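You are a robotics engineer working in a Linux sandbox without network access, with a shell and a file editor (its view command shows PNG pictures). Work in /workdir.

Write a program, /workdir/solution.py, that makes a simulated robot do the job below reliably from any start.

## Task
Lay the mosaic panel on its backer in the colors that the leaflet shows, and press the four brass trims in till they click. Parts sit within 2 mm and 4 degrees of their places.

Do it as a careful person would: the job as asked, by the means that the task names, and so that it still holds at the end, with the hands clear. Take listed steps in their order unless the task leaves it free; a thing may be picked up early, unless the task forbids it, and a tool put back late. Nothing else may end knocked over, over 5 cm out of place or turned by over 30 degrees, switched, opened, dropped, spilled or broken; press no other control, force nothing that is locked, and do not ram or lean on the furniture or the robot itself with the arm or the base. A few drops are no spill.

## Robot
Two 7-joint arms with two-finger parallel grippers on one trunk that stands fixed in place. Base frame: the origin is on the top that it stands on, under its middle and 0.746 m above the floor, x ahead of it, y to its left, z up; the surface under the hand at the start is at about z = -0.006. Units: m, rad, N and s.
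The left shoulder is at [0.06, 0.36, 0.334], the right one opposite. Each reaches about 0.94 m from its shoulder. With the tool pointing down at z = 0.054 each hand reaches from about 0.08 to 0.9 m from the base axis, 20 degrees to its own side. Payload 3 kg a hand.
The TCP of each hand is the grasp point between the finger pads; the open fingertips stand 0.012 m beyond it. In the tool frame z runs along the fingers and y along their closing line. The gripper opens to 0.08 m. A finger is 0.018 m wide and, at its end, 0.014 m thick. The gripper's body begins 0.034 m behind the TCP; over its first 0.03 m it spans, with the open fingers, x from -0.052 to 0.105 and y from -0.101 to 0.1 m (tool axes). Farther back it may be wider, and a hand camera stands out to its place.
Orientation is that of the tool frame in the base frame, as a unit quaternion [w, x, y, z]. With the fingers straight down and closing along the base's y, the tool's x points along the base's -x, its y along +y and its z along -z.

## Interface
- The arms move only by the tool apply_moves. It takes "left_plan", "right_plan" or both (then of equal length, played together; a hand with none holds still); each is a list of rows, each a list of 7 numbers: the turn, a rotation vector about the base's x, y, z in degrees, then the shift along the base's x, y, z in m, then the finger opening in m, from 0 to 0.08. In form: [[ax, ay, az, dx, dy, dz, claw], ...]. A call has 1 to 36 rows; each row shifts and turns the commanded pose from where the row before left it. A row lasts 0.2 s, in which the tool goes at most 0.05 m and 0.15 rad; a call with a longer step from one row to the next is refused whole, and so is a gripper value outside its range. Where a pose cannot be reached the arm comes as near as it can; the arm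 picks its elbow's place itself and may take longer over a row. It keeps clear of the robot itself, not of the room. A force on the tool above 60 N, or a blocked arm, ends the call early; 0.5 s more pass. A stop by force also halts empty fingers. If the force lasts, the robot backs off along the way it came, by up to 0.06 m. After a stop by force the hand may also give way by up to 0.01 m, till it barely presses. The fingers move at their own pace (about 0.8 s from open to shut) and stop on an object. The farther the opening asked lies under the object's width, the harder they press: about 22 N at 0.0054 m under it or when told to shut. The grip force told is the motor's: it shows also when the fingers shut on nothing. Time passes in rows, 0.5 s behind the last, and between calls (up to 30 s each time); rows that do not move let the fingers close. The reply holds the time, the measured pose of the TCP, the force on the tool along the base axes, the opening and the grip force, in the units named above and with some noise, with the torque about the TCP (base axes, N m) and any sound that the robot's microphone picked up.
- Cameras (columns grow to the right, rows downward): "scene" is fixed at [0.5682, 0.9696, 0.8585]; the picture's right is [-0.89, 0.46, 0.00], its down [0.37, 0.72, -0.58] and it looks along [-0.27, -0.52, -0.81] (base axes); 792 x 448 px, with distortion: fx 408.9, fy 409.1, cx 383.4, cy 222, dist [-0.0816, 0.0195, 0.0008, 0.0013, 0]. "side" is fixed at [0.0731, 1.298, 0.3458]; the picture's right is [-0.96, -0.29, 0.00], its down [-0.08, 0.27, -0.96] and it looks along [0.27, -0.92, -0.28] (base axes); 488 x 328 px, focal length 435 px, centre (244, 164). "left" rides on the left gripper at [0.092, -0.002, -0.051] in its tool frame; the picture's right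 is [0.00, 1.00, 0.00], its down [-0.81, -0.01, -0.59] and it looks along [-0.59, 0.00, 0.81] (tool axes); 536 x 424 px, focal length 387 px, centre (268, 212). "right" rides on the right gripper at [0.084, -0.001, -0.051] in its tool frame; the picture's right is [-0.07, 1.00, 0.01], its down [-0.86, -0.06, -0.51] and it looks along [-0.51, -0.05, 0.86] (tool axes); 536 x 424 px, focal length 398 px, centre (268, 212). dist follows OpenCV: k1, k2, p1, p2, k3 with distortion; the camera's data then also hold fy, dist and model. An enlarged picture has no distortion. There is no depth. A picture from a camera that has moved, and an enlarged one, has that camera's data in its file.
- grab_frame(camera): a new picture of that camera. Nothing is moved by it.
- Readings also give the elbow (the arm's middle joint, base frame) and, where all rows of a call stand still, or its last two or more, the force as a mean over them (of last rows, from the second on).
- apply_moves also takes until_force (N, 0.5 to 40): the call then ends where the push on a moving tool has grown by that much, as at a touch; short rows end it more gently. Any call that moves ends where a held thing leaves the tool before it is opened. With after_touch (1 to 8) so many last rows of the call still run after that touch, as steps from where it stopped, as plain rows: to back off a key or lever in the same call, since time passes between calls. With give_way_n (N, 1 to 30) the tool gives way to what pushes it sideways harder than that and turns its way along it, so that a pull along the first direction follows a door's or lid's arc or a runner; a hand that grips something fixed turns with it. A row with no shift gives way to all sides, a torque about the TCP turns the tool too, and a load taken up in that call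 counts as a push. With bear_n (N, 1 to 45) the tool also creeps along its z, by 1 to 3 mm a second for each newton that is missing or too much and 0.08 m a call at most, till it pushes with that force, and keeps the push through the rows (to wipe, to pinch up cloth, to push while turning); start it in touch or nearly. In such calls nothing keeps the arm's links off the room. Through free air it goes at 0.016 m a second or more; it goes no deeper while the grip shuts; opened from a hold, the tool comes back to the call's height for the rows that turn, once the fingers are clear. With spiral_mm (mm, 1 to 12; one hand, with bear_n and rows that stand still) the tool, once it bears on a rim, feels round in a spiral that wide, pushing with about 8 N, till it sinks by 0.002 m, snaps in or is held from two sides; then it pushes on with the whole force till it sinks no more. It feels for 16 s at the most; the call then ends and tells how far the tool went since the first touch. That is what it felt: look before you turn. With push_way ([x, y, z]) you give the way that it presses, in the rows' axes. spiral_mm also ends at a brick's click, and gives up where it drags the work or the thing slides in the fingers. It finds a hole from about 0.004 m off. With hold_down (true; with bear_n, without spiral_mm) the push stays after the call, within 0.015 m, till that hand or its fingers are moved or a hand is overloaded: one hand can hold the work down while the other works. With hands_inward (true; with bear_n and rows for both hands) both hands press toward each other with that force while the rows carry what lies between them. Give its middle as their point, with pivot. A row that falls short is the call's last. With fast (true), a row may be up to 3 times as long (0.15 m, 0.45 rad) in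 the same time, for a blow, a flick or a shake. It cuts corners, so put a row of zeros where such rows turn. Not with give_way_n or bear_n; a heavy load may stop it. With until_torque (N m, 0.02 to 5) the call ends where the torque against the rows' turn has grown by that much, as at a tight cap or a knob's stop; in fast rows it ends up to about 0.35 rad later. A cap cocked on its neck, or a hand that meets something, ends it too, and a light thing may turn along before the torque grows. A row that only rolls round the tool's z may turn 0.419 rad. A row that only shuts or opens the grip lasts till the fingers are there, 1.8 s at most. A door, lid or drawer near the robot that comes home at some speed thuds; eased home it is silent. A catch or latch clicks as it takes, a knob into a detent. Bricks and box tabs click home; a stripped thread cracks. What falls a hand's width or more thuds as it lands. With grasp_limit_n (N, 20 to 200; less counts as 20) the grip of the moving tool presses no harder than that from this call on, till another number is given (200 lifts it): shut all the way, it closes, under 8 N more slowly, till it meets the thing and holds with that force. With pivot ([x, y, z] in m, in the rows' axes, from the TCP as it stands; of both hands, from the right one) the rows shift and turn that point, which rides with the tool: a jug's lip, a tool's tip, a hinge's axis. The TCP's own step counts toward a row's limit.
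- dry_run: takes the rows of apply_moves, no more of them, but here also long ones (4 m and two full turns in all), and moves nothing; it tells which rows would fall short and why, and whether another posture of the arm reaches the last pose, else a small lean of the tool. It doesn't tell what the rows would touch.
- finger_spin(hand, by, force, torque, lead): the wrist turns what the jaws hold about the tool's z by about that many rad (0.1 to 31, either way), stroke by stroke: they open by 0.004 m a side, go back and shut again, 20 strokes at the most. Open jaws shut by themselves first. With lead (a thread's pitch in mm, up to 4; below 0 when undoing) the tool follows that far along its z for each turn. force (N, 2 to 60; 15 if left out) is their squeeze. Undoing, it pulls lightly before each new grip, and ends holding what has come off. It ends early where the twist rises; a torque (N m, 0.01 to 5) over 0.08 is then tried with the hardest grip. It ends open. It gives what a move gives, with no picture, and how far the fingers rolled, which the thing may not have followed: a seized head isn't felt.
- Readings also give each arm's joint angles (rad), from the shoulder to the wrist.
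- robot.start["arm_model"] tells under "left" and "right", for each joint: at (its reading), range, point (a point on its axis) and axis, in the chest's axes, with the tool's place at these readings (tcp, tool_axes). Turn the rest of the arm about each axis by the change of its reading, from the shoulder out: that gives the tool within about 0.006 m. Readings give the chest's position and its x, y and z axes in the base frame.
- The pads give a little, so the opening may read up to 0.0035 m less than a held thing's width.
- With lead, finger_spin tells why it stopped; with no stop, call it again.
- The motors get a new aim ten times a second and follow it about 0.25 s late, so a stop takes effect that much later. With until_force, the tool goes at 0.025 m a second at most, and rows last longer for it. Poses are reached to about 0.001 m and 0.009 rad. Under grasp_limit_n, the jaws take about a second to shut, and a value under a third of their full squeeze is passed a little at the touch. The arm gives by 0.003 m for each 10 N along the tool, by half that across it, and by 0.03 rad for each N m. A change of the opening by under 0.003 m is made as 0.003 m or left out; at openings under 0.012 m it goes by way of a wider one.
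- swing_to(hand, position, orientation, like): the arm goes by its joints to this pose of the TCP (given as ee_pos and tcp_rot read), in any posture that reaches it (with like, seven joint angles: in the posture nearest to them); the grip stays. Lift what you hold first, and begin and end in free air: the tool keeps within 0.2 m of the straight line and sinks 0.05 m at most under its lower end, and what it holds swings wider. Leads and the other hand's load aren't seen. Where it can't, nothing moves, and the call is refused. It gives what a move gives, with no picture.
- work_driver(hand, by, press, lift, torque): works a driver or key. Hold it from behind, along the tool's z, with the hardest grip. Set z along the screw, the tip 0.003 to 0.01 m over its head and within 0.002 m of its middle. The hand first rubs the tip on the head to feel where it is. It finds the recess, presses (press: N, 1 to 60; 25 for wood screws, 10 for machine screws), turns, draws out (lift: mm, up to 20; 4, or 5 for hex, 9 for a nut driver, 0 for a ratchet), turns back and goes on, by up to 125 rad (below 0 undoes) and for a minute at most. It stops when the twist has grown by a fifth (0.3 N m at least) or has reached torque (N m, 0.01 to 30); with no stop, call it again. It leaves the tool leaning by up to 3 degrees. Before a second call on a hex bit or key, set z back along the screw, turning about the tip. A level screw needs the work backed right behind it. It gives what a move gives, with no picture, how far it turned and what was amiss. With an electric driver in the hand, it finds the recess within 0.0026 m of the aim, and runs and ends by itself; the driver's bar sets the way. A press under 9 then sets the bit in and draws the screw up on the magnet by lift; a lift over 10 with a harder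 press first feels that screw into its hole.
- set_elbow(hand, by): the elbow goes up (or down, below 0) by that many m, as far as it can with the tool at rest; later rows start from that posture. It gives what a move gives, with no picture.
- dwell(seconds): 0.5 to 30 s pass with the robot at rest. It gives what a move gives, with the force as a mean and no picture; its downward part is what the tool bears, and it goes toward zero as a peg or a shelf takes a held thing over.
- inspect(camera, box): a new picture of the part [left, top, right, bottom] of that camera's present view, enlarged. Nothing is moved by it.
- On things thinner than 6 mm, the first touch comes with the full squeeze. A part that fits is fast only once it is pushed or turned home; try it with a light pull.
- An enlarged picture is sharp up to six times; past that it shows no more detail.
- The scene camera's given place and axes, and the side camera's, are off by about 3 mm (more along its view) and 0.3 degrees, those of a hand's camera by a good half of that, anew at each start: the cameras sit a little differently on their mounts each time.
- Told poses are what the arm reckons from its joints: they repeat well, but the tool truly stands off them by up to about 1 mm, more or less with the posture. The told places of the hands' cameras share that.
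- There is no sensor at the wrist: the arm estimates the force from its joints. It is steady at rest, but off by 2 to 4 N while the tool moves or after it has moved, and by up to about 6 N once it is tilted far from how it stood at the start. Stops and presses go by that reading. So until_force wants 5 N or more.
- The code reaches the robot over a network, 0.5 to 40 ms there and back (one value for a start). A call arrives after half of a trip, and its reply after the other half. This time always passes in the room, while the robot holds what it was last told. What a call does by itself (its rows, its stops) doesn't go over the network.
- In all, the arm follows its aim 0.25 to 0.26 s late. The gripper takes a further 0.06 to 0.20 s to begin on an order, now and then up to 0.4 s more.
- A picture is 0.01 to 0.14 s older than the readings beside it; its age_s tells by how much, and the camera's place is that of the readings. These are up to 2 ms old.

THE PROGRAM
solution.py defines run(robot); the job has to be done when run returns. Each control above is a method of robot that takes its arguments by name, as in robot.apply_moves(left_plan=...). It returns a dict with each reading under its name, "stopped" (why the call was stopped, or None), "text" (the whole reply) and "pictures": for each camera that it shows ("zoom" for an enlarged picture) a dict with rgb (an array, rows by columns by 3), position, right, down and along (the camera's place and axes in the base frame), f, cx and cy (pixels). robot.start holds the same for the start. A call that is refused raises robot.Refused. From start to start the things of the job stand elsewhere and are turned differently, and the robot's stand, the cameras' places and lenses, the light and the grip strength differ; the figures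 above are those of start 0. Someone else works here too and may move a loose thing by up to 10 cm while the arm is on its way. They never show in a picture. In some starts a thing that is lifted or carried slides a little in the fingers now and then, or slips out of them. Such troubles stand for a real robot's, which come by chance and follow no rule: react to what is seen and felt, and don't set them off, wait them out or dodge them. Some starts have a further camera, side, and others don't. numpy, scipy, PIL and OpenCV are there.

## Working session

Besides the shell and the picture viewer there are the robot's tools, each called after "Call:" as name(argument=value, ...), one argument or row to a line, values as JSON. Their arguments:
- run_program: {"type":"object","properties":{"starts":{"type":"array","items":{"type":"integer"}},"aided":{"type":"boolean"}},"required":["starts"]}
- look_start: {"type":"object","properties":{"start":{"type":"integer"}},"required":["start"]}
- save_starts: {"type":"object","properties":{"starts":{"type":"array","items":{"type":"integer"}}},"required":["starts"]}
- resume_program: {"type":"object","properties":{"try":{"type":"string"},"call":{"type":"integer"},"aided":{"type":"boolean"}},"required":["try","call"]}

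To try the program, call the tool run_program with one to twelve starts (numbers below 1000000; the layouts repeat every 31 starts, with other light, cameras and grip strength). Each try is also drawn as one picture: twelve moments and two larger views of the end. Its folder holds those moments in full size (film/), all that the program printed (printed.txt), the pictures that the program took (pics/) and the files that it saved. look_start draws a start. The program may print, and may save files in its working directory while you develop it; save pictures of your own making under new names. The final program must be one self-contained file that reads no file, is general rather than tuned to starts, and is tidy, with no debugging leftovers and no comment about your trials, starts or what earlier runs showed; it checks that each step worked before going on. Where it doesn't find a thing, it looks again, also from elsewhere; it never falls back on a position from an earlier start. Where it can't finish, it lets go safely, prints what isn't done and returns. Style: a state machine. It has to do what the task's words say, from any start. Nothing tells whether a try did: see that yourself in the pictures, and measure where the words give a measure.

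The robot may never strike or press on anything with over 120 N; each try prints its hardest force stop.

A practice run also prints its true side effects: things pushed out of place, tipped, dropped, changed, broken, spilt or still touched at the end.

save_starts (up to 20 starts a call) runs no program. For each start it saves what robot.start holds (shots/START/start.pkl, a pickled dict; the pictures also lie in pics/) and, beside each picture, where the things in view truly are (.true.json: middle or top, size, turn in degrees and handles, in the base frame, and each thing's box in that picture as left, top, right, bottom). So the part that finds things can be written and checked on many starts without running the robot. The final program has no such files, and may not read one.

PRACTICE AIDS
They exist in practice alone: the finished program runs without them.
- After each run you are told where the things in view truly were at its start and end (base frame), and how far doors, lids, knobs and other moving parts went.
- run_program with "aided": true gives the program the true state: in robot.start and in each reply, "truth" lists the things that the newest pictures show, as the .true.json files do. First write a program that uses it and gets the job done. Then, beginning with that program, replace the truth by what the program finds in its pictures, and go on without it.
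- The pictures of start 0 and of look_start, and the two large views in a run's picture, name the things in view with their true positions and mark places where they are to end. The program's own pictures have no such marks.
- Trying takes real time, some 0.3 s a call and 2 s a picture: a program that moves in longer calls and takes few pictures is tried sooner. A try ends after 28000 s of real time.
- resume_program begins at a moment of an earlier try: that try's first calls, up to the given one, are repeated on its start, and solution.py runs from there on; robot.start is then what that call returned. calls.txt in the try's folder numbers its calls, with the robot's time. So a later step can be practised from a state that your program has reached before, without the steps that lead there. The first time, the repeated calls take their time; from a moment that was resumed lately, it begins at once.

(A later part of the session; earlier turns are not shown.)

```bash
cd /workdir && ls && wc -l src/*.py && cat src/a_base.py src/b_kin.py
```

```text
am.py
cal.pkl
dbg.py
dev.py
dims.py
dims2.py
dryq.pkl
ed.py
ex1.py
ex10.py
ex11.py
ex12.py
ex2.py
ex3.py
ex4.py
ex5.py
ex6.py
ex7.py
ex8.py
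ex9.py
lay.pkl
lib0.py
m1.png
m2.png
mklay.py
mock.py
mont.py
o30.txt
ov.py
ov0.png
ov1.png
ov2.png
ov2.py
ov3.png
pics
runs
shots
showd.py
solution.py
src
start0
t1.py
t10.py
t11.py
t12.py
t13.py
t14.py
t15.py
t16.py
t17.py
t18.py
t19.py
t2.py
t20.py
t21.py
t22.py
t23.py
t24.py
t25.py
t26.py
t27.py
t28.py
t29.py
t3.py
t30.py
t4.py
t5.py
t6.py
t7.py
t8.py
t9.py
tdraw.py
tplan.py
  137 src/a_base.py
  118 src/b_kin.py
  240 src/c_motion.py
  108 src/d_kit.py
  326 src/e_vision.py
  124 src/f_find.py
  215 src/g_plan.py
  395 src/h_job.py
 1663 total
"""Lays the mosaic panel as its leaflet shows it and presses the four brass trims home.

The file has five parts: geometry, arm kinematics, vision, planning, and the
state machine (class Job) that does the work. Units are m, rad, N and s.
"""
import itertools
from contextlib import suppress
from dataclasses import dataclass, replace
from functools import cache

import cv2
import numpy as np
from scipy import ndimage
from scipy.optimize import linear_sum_assignment
from scipy.sparse.csgraph import dijkstra
from scipy.spatial.transform import Rotation

MM = 1e-3
UP = np.array([0.0, 0.0, 1.0])
HANDS = ("left", "right")


# --------------------------------------------------------------------------
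# Geometry
# --------------------------------------------------------------------------

def turn(vector):
    """Rotation matrix of a rotation vector."""
    return cv2.Rodrigues(np.asarray(vector, float))[0]


def turn_z(angle):
    c, s = np.cos(angle), np.sin(angle)
    return np.array([[c, -s, 0.0], [s, c, 0.0], [0.0, 0.0, 1.0]])


def turn_vector(rot):
    return Rotation.from_matrix(rot).as_rotvec()


def wrap(angle, period=2 * np.pi):
    return (angle + period / 2) % period - period / 2


@dataclass(frozen=True, eq=False)
class Pose:
    pos: np.ndarray
    rot: np.ndarray

    def __mul__(self, other):
        return Pose(self.pos + self.rot @ other.pos, self.rot @ other.rot)

    def inverse(self):
        return Pose(-self.rot.T @ self.pos, self.rot.T)

    def to_world(self, points):
        return np.asarray(points) @ self.rot.T + self.pos

    def to_local(self, points):
        return (np.asarray(points) - self.pos) @ self.rot

    def shifted(self, by):
        return Pose(self.pos + by, self.rot)

    def raised(self, by):
        return self.shifted(by * UP)

    def nudged(self, step):
        """Shifted by step[:3] and turned by step[3:6], both in its own axes."""
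        return self * Pose(np.asarray(step[:3], float), turn(step[3:6]))

    @property
    def yaw(self):
        return float(np.arctan2(self.rot[1, 0], self.rot[0, 0]))

    @property
    def tilt(self):
        return float(np.arccos(min(1.0, abs(self.rot[2, 2]))))


def flat_pose(x, y, z, yaw):
    return Pose(np.array([x, y, z], float), turn_z(yaw))


def tool_pose(pos, yaw, lean=0.0):
    """Fingers down, the camera's side facing yaw; lean tips the wrist toward that side."""
    return Pose(np.asarray(pos, float), turn_z(yaw) @ turn([0, lean, 0]) @ np.diag([1.0, -1.0, -1.0]))


def grid(pose, half_x, half_y, step):
    """Points that cover a rectangle in the pose's x-y plane; rows run along y, columns along x."""
    nx, ny = int(half_x / step), int(half_y / step)
    x, y = np.meshgrid(np.arange(-nx, nx + 1) * step, np.arange(-ny, ny + 1) * step)
    return pose.to_world(np.stack([x, y, 0 * x], -1))


CORNERS = np.array(list(itertools.product((-0.5, 0.5), repeat=3)))


@dataclass(frozen=True, eq=False)
class Box:
    """A cuboid about its middle: x is its length, y its width, z its height."""
    pose: Pose
    size: np.ndarray

    def corners(self):
        return self.pose.to_world(CORNERS * self.size)

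    def grown(self, margin):
        return Box(self.pose, self.size + 2 * np.asarray(margin))

    def shifted(self, by):
        return Box(self.pose.shifted(by), self.size)

    @property
    def top(self):
        return float(self.pose.pos[2] + self.size[2] / 2)

    @property
    def bottom(self):
        return float(self.pose.pos[2] - self.size[2] / 2)

    def gap(self, other):
        """Clearance between two level boxes seen from above (below 0: they overlap)."""
        axes = np.hstack([self.pose.rot[:2, :2], other.pose.rot[:2, :2]])
        halves = np.concatenate([self.size[:2], other.size[:2]]) / 2
        return float((np.abs((other.pose.pos - self.pose.pos)[:2] @ axes) - halves @ np.abs(axes.T @ axes)).max())

    def hides(self, eye, points):
        """Which of the points lie in or behind the box as seen from the eye."""
        start = self.pose.to_local(eye)
        way = self.pose.to_local(points) - start + 1e-12
        t1, t2 = (-self.size / 2 - start) / way, (self.size / 2 - start) / way
        enter, leave = np.minimum(t1, t2).max(-1), np.maximum(t1, t2).min(-1)
        return (enter < leave) & (enter < 1) & (leave > 0)


# --------------------------------------------------------------------------
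# The arms
# --------------------------------------------------------------------------

TIP = 0.012                       # the fingertips stand this far beyond the TCP
FINGER_WIDE, FINGER_THICK = 0.018, 0.014
FULL_OPEN = 0.08
FINGER_TIPS = CORNERS * [FINGER_WIDE, FULL_OPEN + 2 * FINGER_THICK, 2 * TIP]

# The hand as balls (x, y, z, radius) in the tool frame: body, camera, side box, wrist, fingertips.
HAND_BALLS = np.array(
    [[x, y, z, 0.006] for x in (-0.024, 0.024) for y in np.linspace(-0.097, 0.097, 7) for z in (-0.04, -0.1, -0.15)]
    + [[0.098, 0, -0.063, 0.024], [0.06, 0, -0.08, 0.015], [-0.038, 0, -0.06, 0.024]]
    + [[0, 0, z, 0.052] for z in (-0.15, -0.2, -0.245)] + [[0, y, TIP, 0] for y in (-0.028, 0.028)])


def finger_boxes(tool, opening):
    """The pads and the shanks of both fingers."""
    parts = (((FINGER_THICK / 2, 0.003), (FINGER_WIDE, FINGER_THICK, 0.018)),
             ((0.017, -0.02), (0.022, 0.022, 0.03)))
    return [Box(tool * Pose(np.array([0, side * (opening / 2 + y), z]), np.eye(3)), np.array(size))
            for (y, z), size in parts for side in (-1, 1)]


class ArmModel:
    """Kinematics and bulk of one arm; all methods work on batches of joint angles."""

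    def __init__(self, model, chest):
        self.reference = np.array(model["at"])
        self.low, self.high = np.array(model["range"]).T
        self.points = chest.to_world(model["point"])
        axes = np.array(model["axis"]) @ chest.rot.T
        self.axes = axes / np.linalg.norm(axes, axis=1, keepdims=True)
        tool_rot = Rotation.from_matrix(np.array(model["tool_axes"]).T).as_matrix()
        self.tool = chest * Pose(np.array(model["tcp"]), tool_rot)
        self.shoulder = self.points[0]
        self.sense = np.sign(self.axes[0, 2])
        self.cross = np.cross(np.eye(3), self.axes[:, None, :])

    def forward(self, q):
        """Joint points, joint axes, tool position and tool rotation."""
        q = np.atleast_2d(q) - self.reference
        rot, shift = np.tile(np.eye(3), (len(q), 1, 1)), np.zeros((len(q), 3))
        points, axes = [], []
        for j, k in enumerate(self.cross):
            points.append(rot @ self.points[j] + shift)
            axes.append(rot @ self.axes[j])
            angle = q[:, j, None, None]
            rot = rot @ (np.eye(3) + np.sin(angle) * k + (1 - np.cos(angle)) * (k @ k))
            shift = points[-1] - rot @ self.points[j]
        return np.stack(points, 1), np.stack(axes, 1), rot @ self.tool.pos + shift, rot @ self.tool.rot

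    def pose_at(self, q):
        _, _, pos, rot = self.forward(q)
        return Pose(pos[0], rot[0])

    def solve(self, pos, rot, q, rounds=25, margin=0.04):
        """Joint angles near q that put the tool at pos and rot, and whether they do."""
        q = np.array(np.atleast_2d(q), float)
        for _ in range(rounds):
            points, axes, at, facing = self.forward(q)
            error = np.c_[pos - at, 0.3 * turn_vector(rot @ facing.transpose(0, 2, 1))]
            reached = np.abs(error).max(1) < 2e-4
            if reached.all():
                break
            jac = np.concatenate([np.cross(axes, at[:, None] - points), 0.3 * axes], 2)
            for _ in range(2):
                gram = jac.transpose(0, 2, 1) @ jac + 1e-4 * np.eye(6)
                step = (jac @ np.linalg.solve(gram, error[..., None]))[..., 0]
                stuck = ((q <= self.low + margin) & (step < 0)) | ((q >= self.high - margin) & (step > 0))
                jac[stuck] = 0
            step *= 0.4 / np.maximum(0.4, np.abs(step).max(1, keepdims=True))
            q = np.clip(q + step, self.low + margin, self.high - margin)
        return q, reached

    def postures(self, pose):
        """The postures that reach a pose: elbow up, elbow swung out, and forearm rolled over for close work."""
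        if np.linalg.norm((pose.pos - self.shoulder)[:2]) > 0.95:
            return np.zeros((0, 7))
        bearing = self.sense * np.arctan2(*(pose.pos - self.shoulder)[1::-1])
        middle = (self.low[6] + self.high[6]) / 2
        seeds = np.array([[bearing - 0.8 * s, 0.3 - 0.7 * abs(s), s, 2.2 + 0.4 * abs(s), 0.8 * s, 0.6, middle]
                          for s in (0, -0.6, 0.6, -1.3, 1.3)]
                         + [[bearing + 0.3 * np.sin(s), 0.3, 0.15 * s, 2.8, s, -0.1, middle]
                            for s in (-2.6, -2.0, -1.3, 1.3, 2.0, 2.6)])
        _, axes, _, rot = self.forward(seeds)
        seeds[:, 6] += wrap(pose.yaw - np.arctan2(rot[:, 1, 0], rot[:, 0, 0])) * np.sign(axes[:, 6, 2])
        q, reached = self.solve(pose.pos, pose.rot, seeds)
        return q[reached]

    def strain(self, q):
        """How awkward postures are: twisted, stretched out or near the ends of the joints."""
        q = np.atleast_2d(q)
        slack = np.minimum(q - self.low, self.high - q)
        return (q[:, 2] ** 2 + 0.25 * q[:, 4] ** 2 + (np.clip(1 - slack / 0.25, 0, 1) ** 2).sum(1)
                + 2 * np.clip(1.2 - q[:, 3], 0, None))

    def balls(self, q, load):
        """Centres and radii of balls that cover the arm, then the hand; fingertips and load have no radius."""
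        p, a, pos, rot = self.forward(q)
        forearm = p[:, 4] + a[:, 4] * np.sum((p[:, 3] - p[:, 4]) * a[:, 4], 1, keepdims=True) * 0.8
        links = ((p[:, 0] - 0.072 * a[:, 1], p[:, 0] + 0.072 * a[:, 1], 3, 0.064),
                 (p[:, 0], p[:, 2], 5, 0.064),
                 (p[:, 3] - 0.058 * a[:, 3], p[:, 3] + 0.058 * a[:, 3], 3, 0.06),
                 (forearm, p[:, 4], 6, 0.06),
                 (p[:, 4] - 0.075 * a[:, 5], p[:, 4] + 0.075 * a[:, 5], 2, 0.066))
        centres = [np.linspace(start, end, n, axis=1) for start, end, n, _ in links]
        hand = np.vstack([HAND_BALLS, np.pad(load.corners(), ((0, 0), (0, 1)))]) if load else HAND_BALLS
        radii = np.concatenate([[r] * n for _, _, n, r in links] + [hand[:, 3]])
        return np.concatenate(centres + [pos[:, None] + hand[:, :3] @ rot.transpose(0, 2, 1)], 1), radii

    def foot_balls(self):
        """Balls (x, y, z, radius) that cover the arm's fixed column and the space that the robot keeps round it."""
        foot = np.array([[0, 0, 0.02, 0.11], [-0.06, 0, 0.02, 0.128], [0, 0, 0.07, 0.108], [0, 0, 0.12, 0.104],
                         [0, 0, 0.17, 0.098], [0, 0, 0.22, 0.09], [0, 0, 0.28, 0.095]])
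        return foot + [*self.shoulder[:2], 0, 0]
```

```bash
cd /workdir && cat src/c_motion.py src/d_kit.py
```

```text
# The camera mast between the arms, as balls (x, y, z, radius).
MAST_BALLS = np.array([[0, 0, 0.03, 0.056], [0.042, 0, 0.095, 0.04], [-0.07, 0, 0.1, 0.05]]
                      + [[-0.1 * z, 0, z, 0.022] for z in np.arange(0.13, 0.9, 0.05)])
STAND_TOP, STAND_SLOPE, STAND_RECESS = 0.31, 0.45, 0.032    # outline that covers a leaflet stand, front or back
NEIGHBOURS_TOP = 0.18                                       # covers the things of the jobs on either side
PASSING_HEIGHT = 0.038                                      # over the table: clears the finished panel
GIVE = 0.33 * MM                                            # of the arm, for each newton
PARKED = np.array([-1.3, -0.2, 0.0, 2.0, 0.0, 1.34, -1.3])


class Setback(Exception):
    """A step did not work out; the state machine looks again and tries anew."""


def shortest_way(nodes, passable):
    """The postures on the quickest way from the first node to the second, or None."""
    cost = np.abs(nodes[:, None] - nodes).max(2) + 0.6
    verdict = cache(lambda a, b: passable(nodes[a], nodes[b]))
    while True:
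        distance, before = dijkstra(cost, indices=0, return_predecessors=True)
        if np.isinf(distance[1]):
            return None
        way = [1]
        while way[0] != 0:
            way.insert(0, int(before[way[0]]))
        blocked = next((leg for leg in itertools.pairwise(way) if not verdict(*leg)), None)
        if blocked is None:
            return nodes[way[1:]]
        cost[blocked] = np.inf


class Room:
    """What the arms must keep clear of: the table, the stands behind the work, other jobs, the robot."""

    def __init__(self):
        self.table, self.middle = 0.0, 0.1        # the table's height, and the y of the middle of this job's place
        self.foot_y, self.foot_x = np.array([0.0]), np.array([0.40])

    def foot(self, y):
        """How far ahead the stands begin."""
        return np.interp(y, self.foot_y, self.foot_x)

    def stand_gap(self, box):
        """How far before the stands a box lies."""
        x, y, _ = box.corners().T
        return float((self.foot(y) - x).min())

    def clearance(self, model, q, load, other, other_q):
        """Room to spare for each posture in q, with a load in the hand and the other arm in posture other_q."""
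        centres, radii = model.balls(q, load)
        x, y, z = centres[..., 0], centres[..., 1], centres[..., 2] - self.table
        ahead = self.foot(y) + np.minimum(STAND_SLOPE * z, STAND_RECESS) - x
        aside = np.clip(np.abs(y - self.middle) - 0.58, 0, NEIGHBOURS_TOP / 2) * 2
        above = np.where((radii > 0) | (aside > 0), z - aside - 0.022, np.inf)
        spare = (np.minimum(np.maximum(ahead, z - STAND_TOP), above) - radii).min(1)
        other_centres, other_radii = other.balls(other_q, None)
        fixed = np.vstack([np.c_[other_centres[0], other_radii], MAST_BALLS])
        feet = np.vstack([model.foot_balls(), other.foot_balls()])
        for balls, first, margin in ((fixed, 0, 0.012), (feet, 11, 0)):
            mine = centres[:, first:]
            squared = (mine ** 2).sum(2)[..., None] - 2 * mine @ balls[:, :3].T + (balls[:, :3] ** 2).sum(1)
            gaps = np.sqrt(np.abs(squared)) - radii[first:, None] - balls[:, 3]
            spare = np.minimum(spare, gaps.min((1, 2)) - margin)
        gaps = np.linalg.norm(centres[:, 17:, None] - centres[:, None, :6], axis=3) - radii[17:, None] - radii[:6]
        return np.minimum(spare, gaps.min((1, 2)) - 0.012)


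class Arm:
    """Moves one arm and keeps its newest readings."""

    def __init__(self, robot, name, room):
        start = robot.start
        chest = Pose(np.array(start["chest position"]), np.array(start["chest axes"]).T)
        self.robot, self.name, self.room = robot, name, room
        self.model = ArmModel(start["arm_model"][name], chest)
        self.other = None
        self.reply = start
        self.opening = FULL_OPEN
        self.load = None                              # the held part as a box in the tool frame
        self.camera = self.pose.inverse() * camera_pose(start["pictures"][name])
        self.mount = Pose(np.zeros(3), np.eye(3))     # the camera's true pose in its told one
        self.clicked = False                          # a click was heard since this was last reset
        self.barred = np.zeros((0, 7))                # postures that the arm could not get to

    @property
    def pose(self):
        w, x, y, z = self.reply[self.name + "_tcp_rot"]
        return Pose(np.array(self.reply[self.name + "_ee_pos"]), Rotation.from_quat([x, y, z, w]).as_matrix())

    @property
    def joints(self):
        return np.array(self.reply[self.name + "_joint angles"])

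    @property
    def width(self):
        return self.reply[self.name + "_gripper_width"]

    @property
    def tip(self):
        """The height of the fingertips."""
        return float(self.pose.to_world(TIP * UP)[2])

    def clearance(self, q, other_q=PARKED):
        return self.room.clearance(self.model, q, self.load, self.other.model, other_q)

    def postures(self, poses, margin=0.0):
        """The postures at the last of some nearby poses from which all are reached, and their strain."""
        q = self.model.postures(poses[0])
        strain = np.zeros(len(q))
        for pose in poses:
            if len(q):
                q, reached = self.model.solve(pose.pos, pose.rot, q)
                barred = (np.abs(q[:, None] - self.barred).max(2) < 0.12).any(1)
                free = reached & ~barred & (self.clearance(q) > margin)
                q, strain = q[free], np.maximum(strain, self.model.strain(q))[free]
        return q, strain

    def vantage(self, point, distance, yaw, lean):
        """The postures that turn the camera on a point, and their strain."""
        tool = tool_pose(point, yaw, lean)
        return self.postures([tool.shifted(point - (tool * self.camera).to_world([0, -0.12 * distance, distance]))])

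    def snap(self):
        self.play(self.rows())
        picture = self.robot.grab_frame(camera=self.name)["pictures"][self.name]
        return View(picture, self.mount, [box.grown(3 * MM) for box in finger_boxes(self.pose, self.width)])

    def take(self, reply):
        self.reply = reply
        self.clicked |= any(word in str(reply.get("heard")) for word in ("click", "snap"))
        return reply["stopped"]

    # Straight moves

    def play(self, rows, **options):
        rows = [[float(v) for v in row] for row in rows]
        for first in range(0, len(rows), 36):
            if self.take(self.robot.apply_moves(**{self.name + "_plan": rows[first:first + 36]}, **options)):
                break
        return self.reply["stopped"]

    def rows(self, shift=(0, 0, 0), speed=0.15):
        count = max(1, int(np.ceil(np.linalg.norm(shift) / (0.2 * speed))))
        return [[0, 0, 0, *np.divide(shift, count), self.opening]] * count

    def rise(self, by):
        self.play(self.rows(by * UP))

    def rise_to(self, tip):
        """Bring the fingertips to a height; after a touch the arm is sprung, so it may take a second step."""
        for _ in range(3):
            if abs(tip - self.tip) > 0.55 * MM:
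                self.rise(tip - self.tip)

    def touch(self, lowest):
        """Feel down till the hand meets something; gives the height of the fingertips there."""
        if not self.play(self.rows((lowest - self.tip) * UP, speed=0.01), until_force=6):
            raise Setback("the fingers felt nothing under them")
        return self.tip

    def press(self, force):
        """From a touch on, press harder by that force."""
        self.play(self.rows(-force * GIVE * UP, speed=0.01))

    def set_fingers(self, opening):
        if opening != self.opening:
            self.opening = float(min(opening, FULL_OPEN))
            self.play(self.rows())

    # Moves by the joints

    def passable(self, start, goal):
        """Whether the direct swing between two postures is free and passes over all that lies on the table."""
        q = np.linspace(start, goal, 3 + int(np.abs(goal - start).max() / 0.05))
        _, _, pos, rot = self.model.forward(q)
        low_points = np.vstack([FINGER_TIPS, self.load.corners()]) if self.load else FINGER_TIPS
        lowest = pos[:, 2] + (rot[:, 2] @ low_points.T).min(1)
        from_ends = np.linalg.norm(pos[:, None] - pos[[0, -1]], axis=2) + 0.05 * np.linalg.norm(
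            rot[:, None, :, 0] - rot[[0, -1], :, 0], axis=2)
        floor = np.minimum(self.room.table + PASSING_HEIGHT, (lowest[[0, -1]] - 3 * MM + 0.3 * from_ends).min(1))
        if np.any(lowest < floor) or rot[:, 2, 2].max() > -0.6:
            return False
        spare = self.clearance(q, self.other.joints)
        return bool(np.all(spare > min(0, spare[0] - MM, spare[-1] - MM) + np.minimum(0.06 * from_ends.min(1), 0.012)))

    def way_to(self, goal):
        """Postures that lead to goal by free swings, or None: the shortest way through a net of random ones."""
        start, chance = self.joints, np.random.default_rng(0)
        if self.passable(start, goal):
            return [goal]
        for spread in (0.02, 0.06, 0.12, 0.2):
            q = start + np.clip(chance.uniform(-0.2, 1.2, (60, 1)), 0, 1) * (goal - start)
            _, _, pos, rot = self.model.forward(q)
            pos += chance.normal(0, spread, pos.shape)
            level = self.room.table + PASSING_HEIGHT + 0.03
            pos[:, 2] = level + np.abs(pos[:, 2] - level)
            upright = np.array([tool_pose(UP, Pose(UP, facing).yaw).rot for facing in rot])
            q, reached = self.model.solve(pos, upright, q)
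            nodes = np.vstack([start, goal, q[reached & (self.clearance(q, self.other.joints) > 0.005)]])
            way = shortest_way(nodes, self.passable)
            if way is not None:
                return way
        return None

    def swing(self, goal, splits=3):
        """Swing straight in the joints, in legs short enough for swing_to. Tells whether the arm got there."""
        start, pose = self.joints, self.model.pose_at(goal)
        pos = self.model.forward(np.linspace(start, goal, 9))[2]
        if np.linalg.norm(pos - np.linspace(pos[0], pos[-1], 9), axis=1).max() < 0.12:
            x, y, z, w = Rotation.from_matrix(pose.rot).as_quat().tolist()
            with suppress(self.robot.Refused):
                if self.take(self.robot.swing_to(hand=self.name, position=pose.pos.tolist(),
                                                 orientation=[w, x, y, z], like=goal.tolist())):
                    raise Setback(self.reply["stopped"])
                return True
        return splits > 0 and self.swing((start + goal) / 2, splits - 1) and self.swing(goal, splits - 1)

    def travel(self, goal):
        way = self.way_to(goal)
        if way is None or not all(map(self.swing, way)):
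            self.barred = np.vstack([self.barred, goal])
            raise Setback("there is no free way for the arm")

    def park(self):
        if np.abs(self.joints - PARKED).max() > 0.2:
            self.travel(PARKED)

    def go(self, goal):
        """Travel with the other arm out of the way."""
        self.other.park()
        self.travel(goal)

    def aim(self, pose, like):
        """Go to a pose in a posture like the given one."""
        q, reached = self.model.solve(pose.pos, pose.rot, like, margin=0.01)
        if not reached[0] or self.clearance(q)[0] < -3 * MM:
            raise Setback("the hand has no room there")
        self.go(q[0])


# --------------------------------------------------------------------------
# The kit. These are its proportions; its scale is measured on the backer.
# The backer's frame lies under its middle: x runs along the rows, y away from the red mark.
# --------------------------------------------------------------------------

SIZES = {"short tile": (48, 23, 10), "medium tile": (73, 23, 10), "long tile": (98, 23, 10),
         "short trim": (131, 12, 16), "long trim": (259, 12, 16)}
SIZES = {kind: np.array(size) * MM for kind, size in SIZES.items()}
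TILES = [kind for kind in SIZES if kind.endswith("tile")]
PLATE = np.array([275, 179, 12]) * MM
FIELD = np.array([231, 135]) * MM                 # the area of the tiles' pockets
ROWS, ROW_PITCH, CHANNEL, JOINT = 5, 27 * MM, 16 * MM, 4 * MM
RIB_THICK, RIB_CREST, RIB_WALL, RIB_HIGH = 3 * MM, 0.4 * MM, 1.6 * MM, 4 * MM
BEVEL, MARK = 0.5 * MM, 84 * MM

# Red, green and blue of the parts as shares of the backer's grey, and of the leaflet's inks as shares of its paper.
TINTS = {"white": (1.5, 1.5, 1.5), "black": (0.6, 0.6, 0.62), "brown": (0.97, 0.76, 0.65),
         "green": (0.7, 0.95, 0.73), "brass": (1.35, 1.1, 0.48)}
INKS = {"white": (0.92, 0.91, 0.86), "black": (0.22, 0.22, 0.23), "brown": (0.46, 0.28, 0.2),
        "green": (0.23, 0.43, 0.23)}


@dataclass(eq=False)
class Slot:
    """A place on the backer and what belongs in it."""
    kind: str
    colour: str
    x: float
    y: float
    yaw: float
    step: int
    filled: bool = False

    def __str__(self):
        return f"{self.colour} {self.kind} of step {self.step}"


@dataclass(eq=False)
class Part:
    """A loose tile or trim."""
    kind: str
    box: Box
    tint: np.ndarray
    score: float
    colour: str = ""

    def fits(self, slot):
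        return (self.kind, self.colour) == (slot.kind, slot.colour)


@dataclass(frozen=True, eq=False)
class Backer:
    pose: Pose
    scale: float

    @property
    def box(self):
        size = (PLATE + RIB_HIGH * UP) * self.scale
        return Box(self.pose * flat_pose(0, 0, size[2] / 2, 0), size)

    def to_world(self, points):
        return self.pose.to_world(np.multiply(points, self.scale))

    def changed(self, by):
        """Shifted by by[:3] in its own axes, turned by by[3] and grown by the share by[4]."""
        return Backer(self.pose * flat_pose(*by[:4]), self.scale * (1 + by[4]))

    def face(self):
        """Points that cover the top of the plate."""
        return self.to_world(grid(flat_pose(0, 0, PLATE[2], 0), *PLATE[:2] / 2 - MM, 4 * MM))

    def seat(self, slot):
        """The slot's part as it is to lie."""
        size = SIZES[slot.kind]
        middle = np.array([slot.x, slot.y, PLATE[2] + size[2] / 2]) * self.scale
        return Box(self.pose * flat_pose(*middle, slot.yaw), size * self.scale)


def make_slots(rows):
    """The leaflet's steps: the rows from the far one to the red mark, the short trims, the long trims."""
    slots = []
    for number, row in enumerate(rows):
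        x = -FIELD[0] / 2
        for kind, colour in row:
            pitch = SIZES[kind][0] + JOINT
            slots.append(Slot(kind, colour, x + pitch / 2, (ROWS // 2 - number) * ROW_PITCH, 0.0, number + 2))
            x += pitch
    x, y = (FIELD + CHANNEL) / 2
    slots += [Slot("short trim", "brass", side * x, 0.0, np.pi / 2, ROWS + 2) for side in (-1, 1)]
    slots += [Slot("long trim", "brass", 0.0, side * y, 0.0, ROWS + 3) for side in (-1, 1)]
    return slots


def rib_lines(slots):
    """The middle lines of the ribs, as pairs of (x, y) in the backer's frame."""
    x, y = FIELD / 2
    out_x, out_y = FIELD / 2 + CHANNEL
    lines = [((-x, at), (x, at)) for at in np.linspace(-y, y, ROWS + 1)]
    for side in (-1, 1):
        lines += [((-out_x, side * out_y), (out_x, side * out_y)),
                  ((side * x, -y), (side * x, y)), ((side * out_x, -y), (side * out_x, y))]
    for slot in slots:
        end = slot.x + (SIZES[slot.kind][0] + JOINT) / 2
        if slot.kind in TILES and end < x - JOINT:
            lines.append(((end, slot.y - ROW_PITCH / 2), (end, slot.y + ROW_PITCH / 2)))
    return np.array(lines)
```

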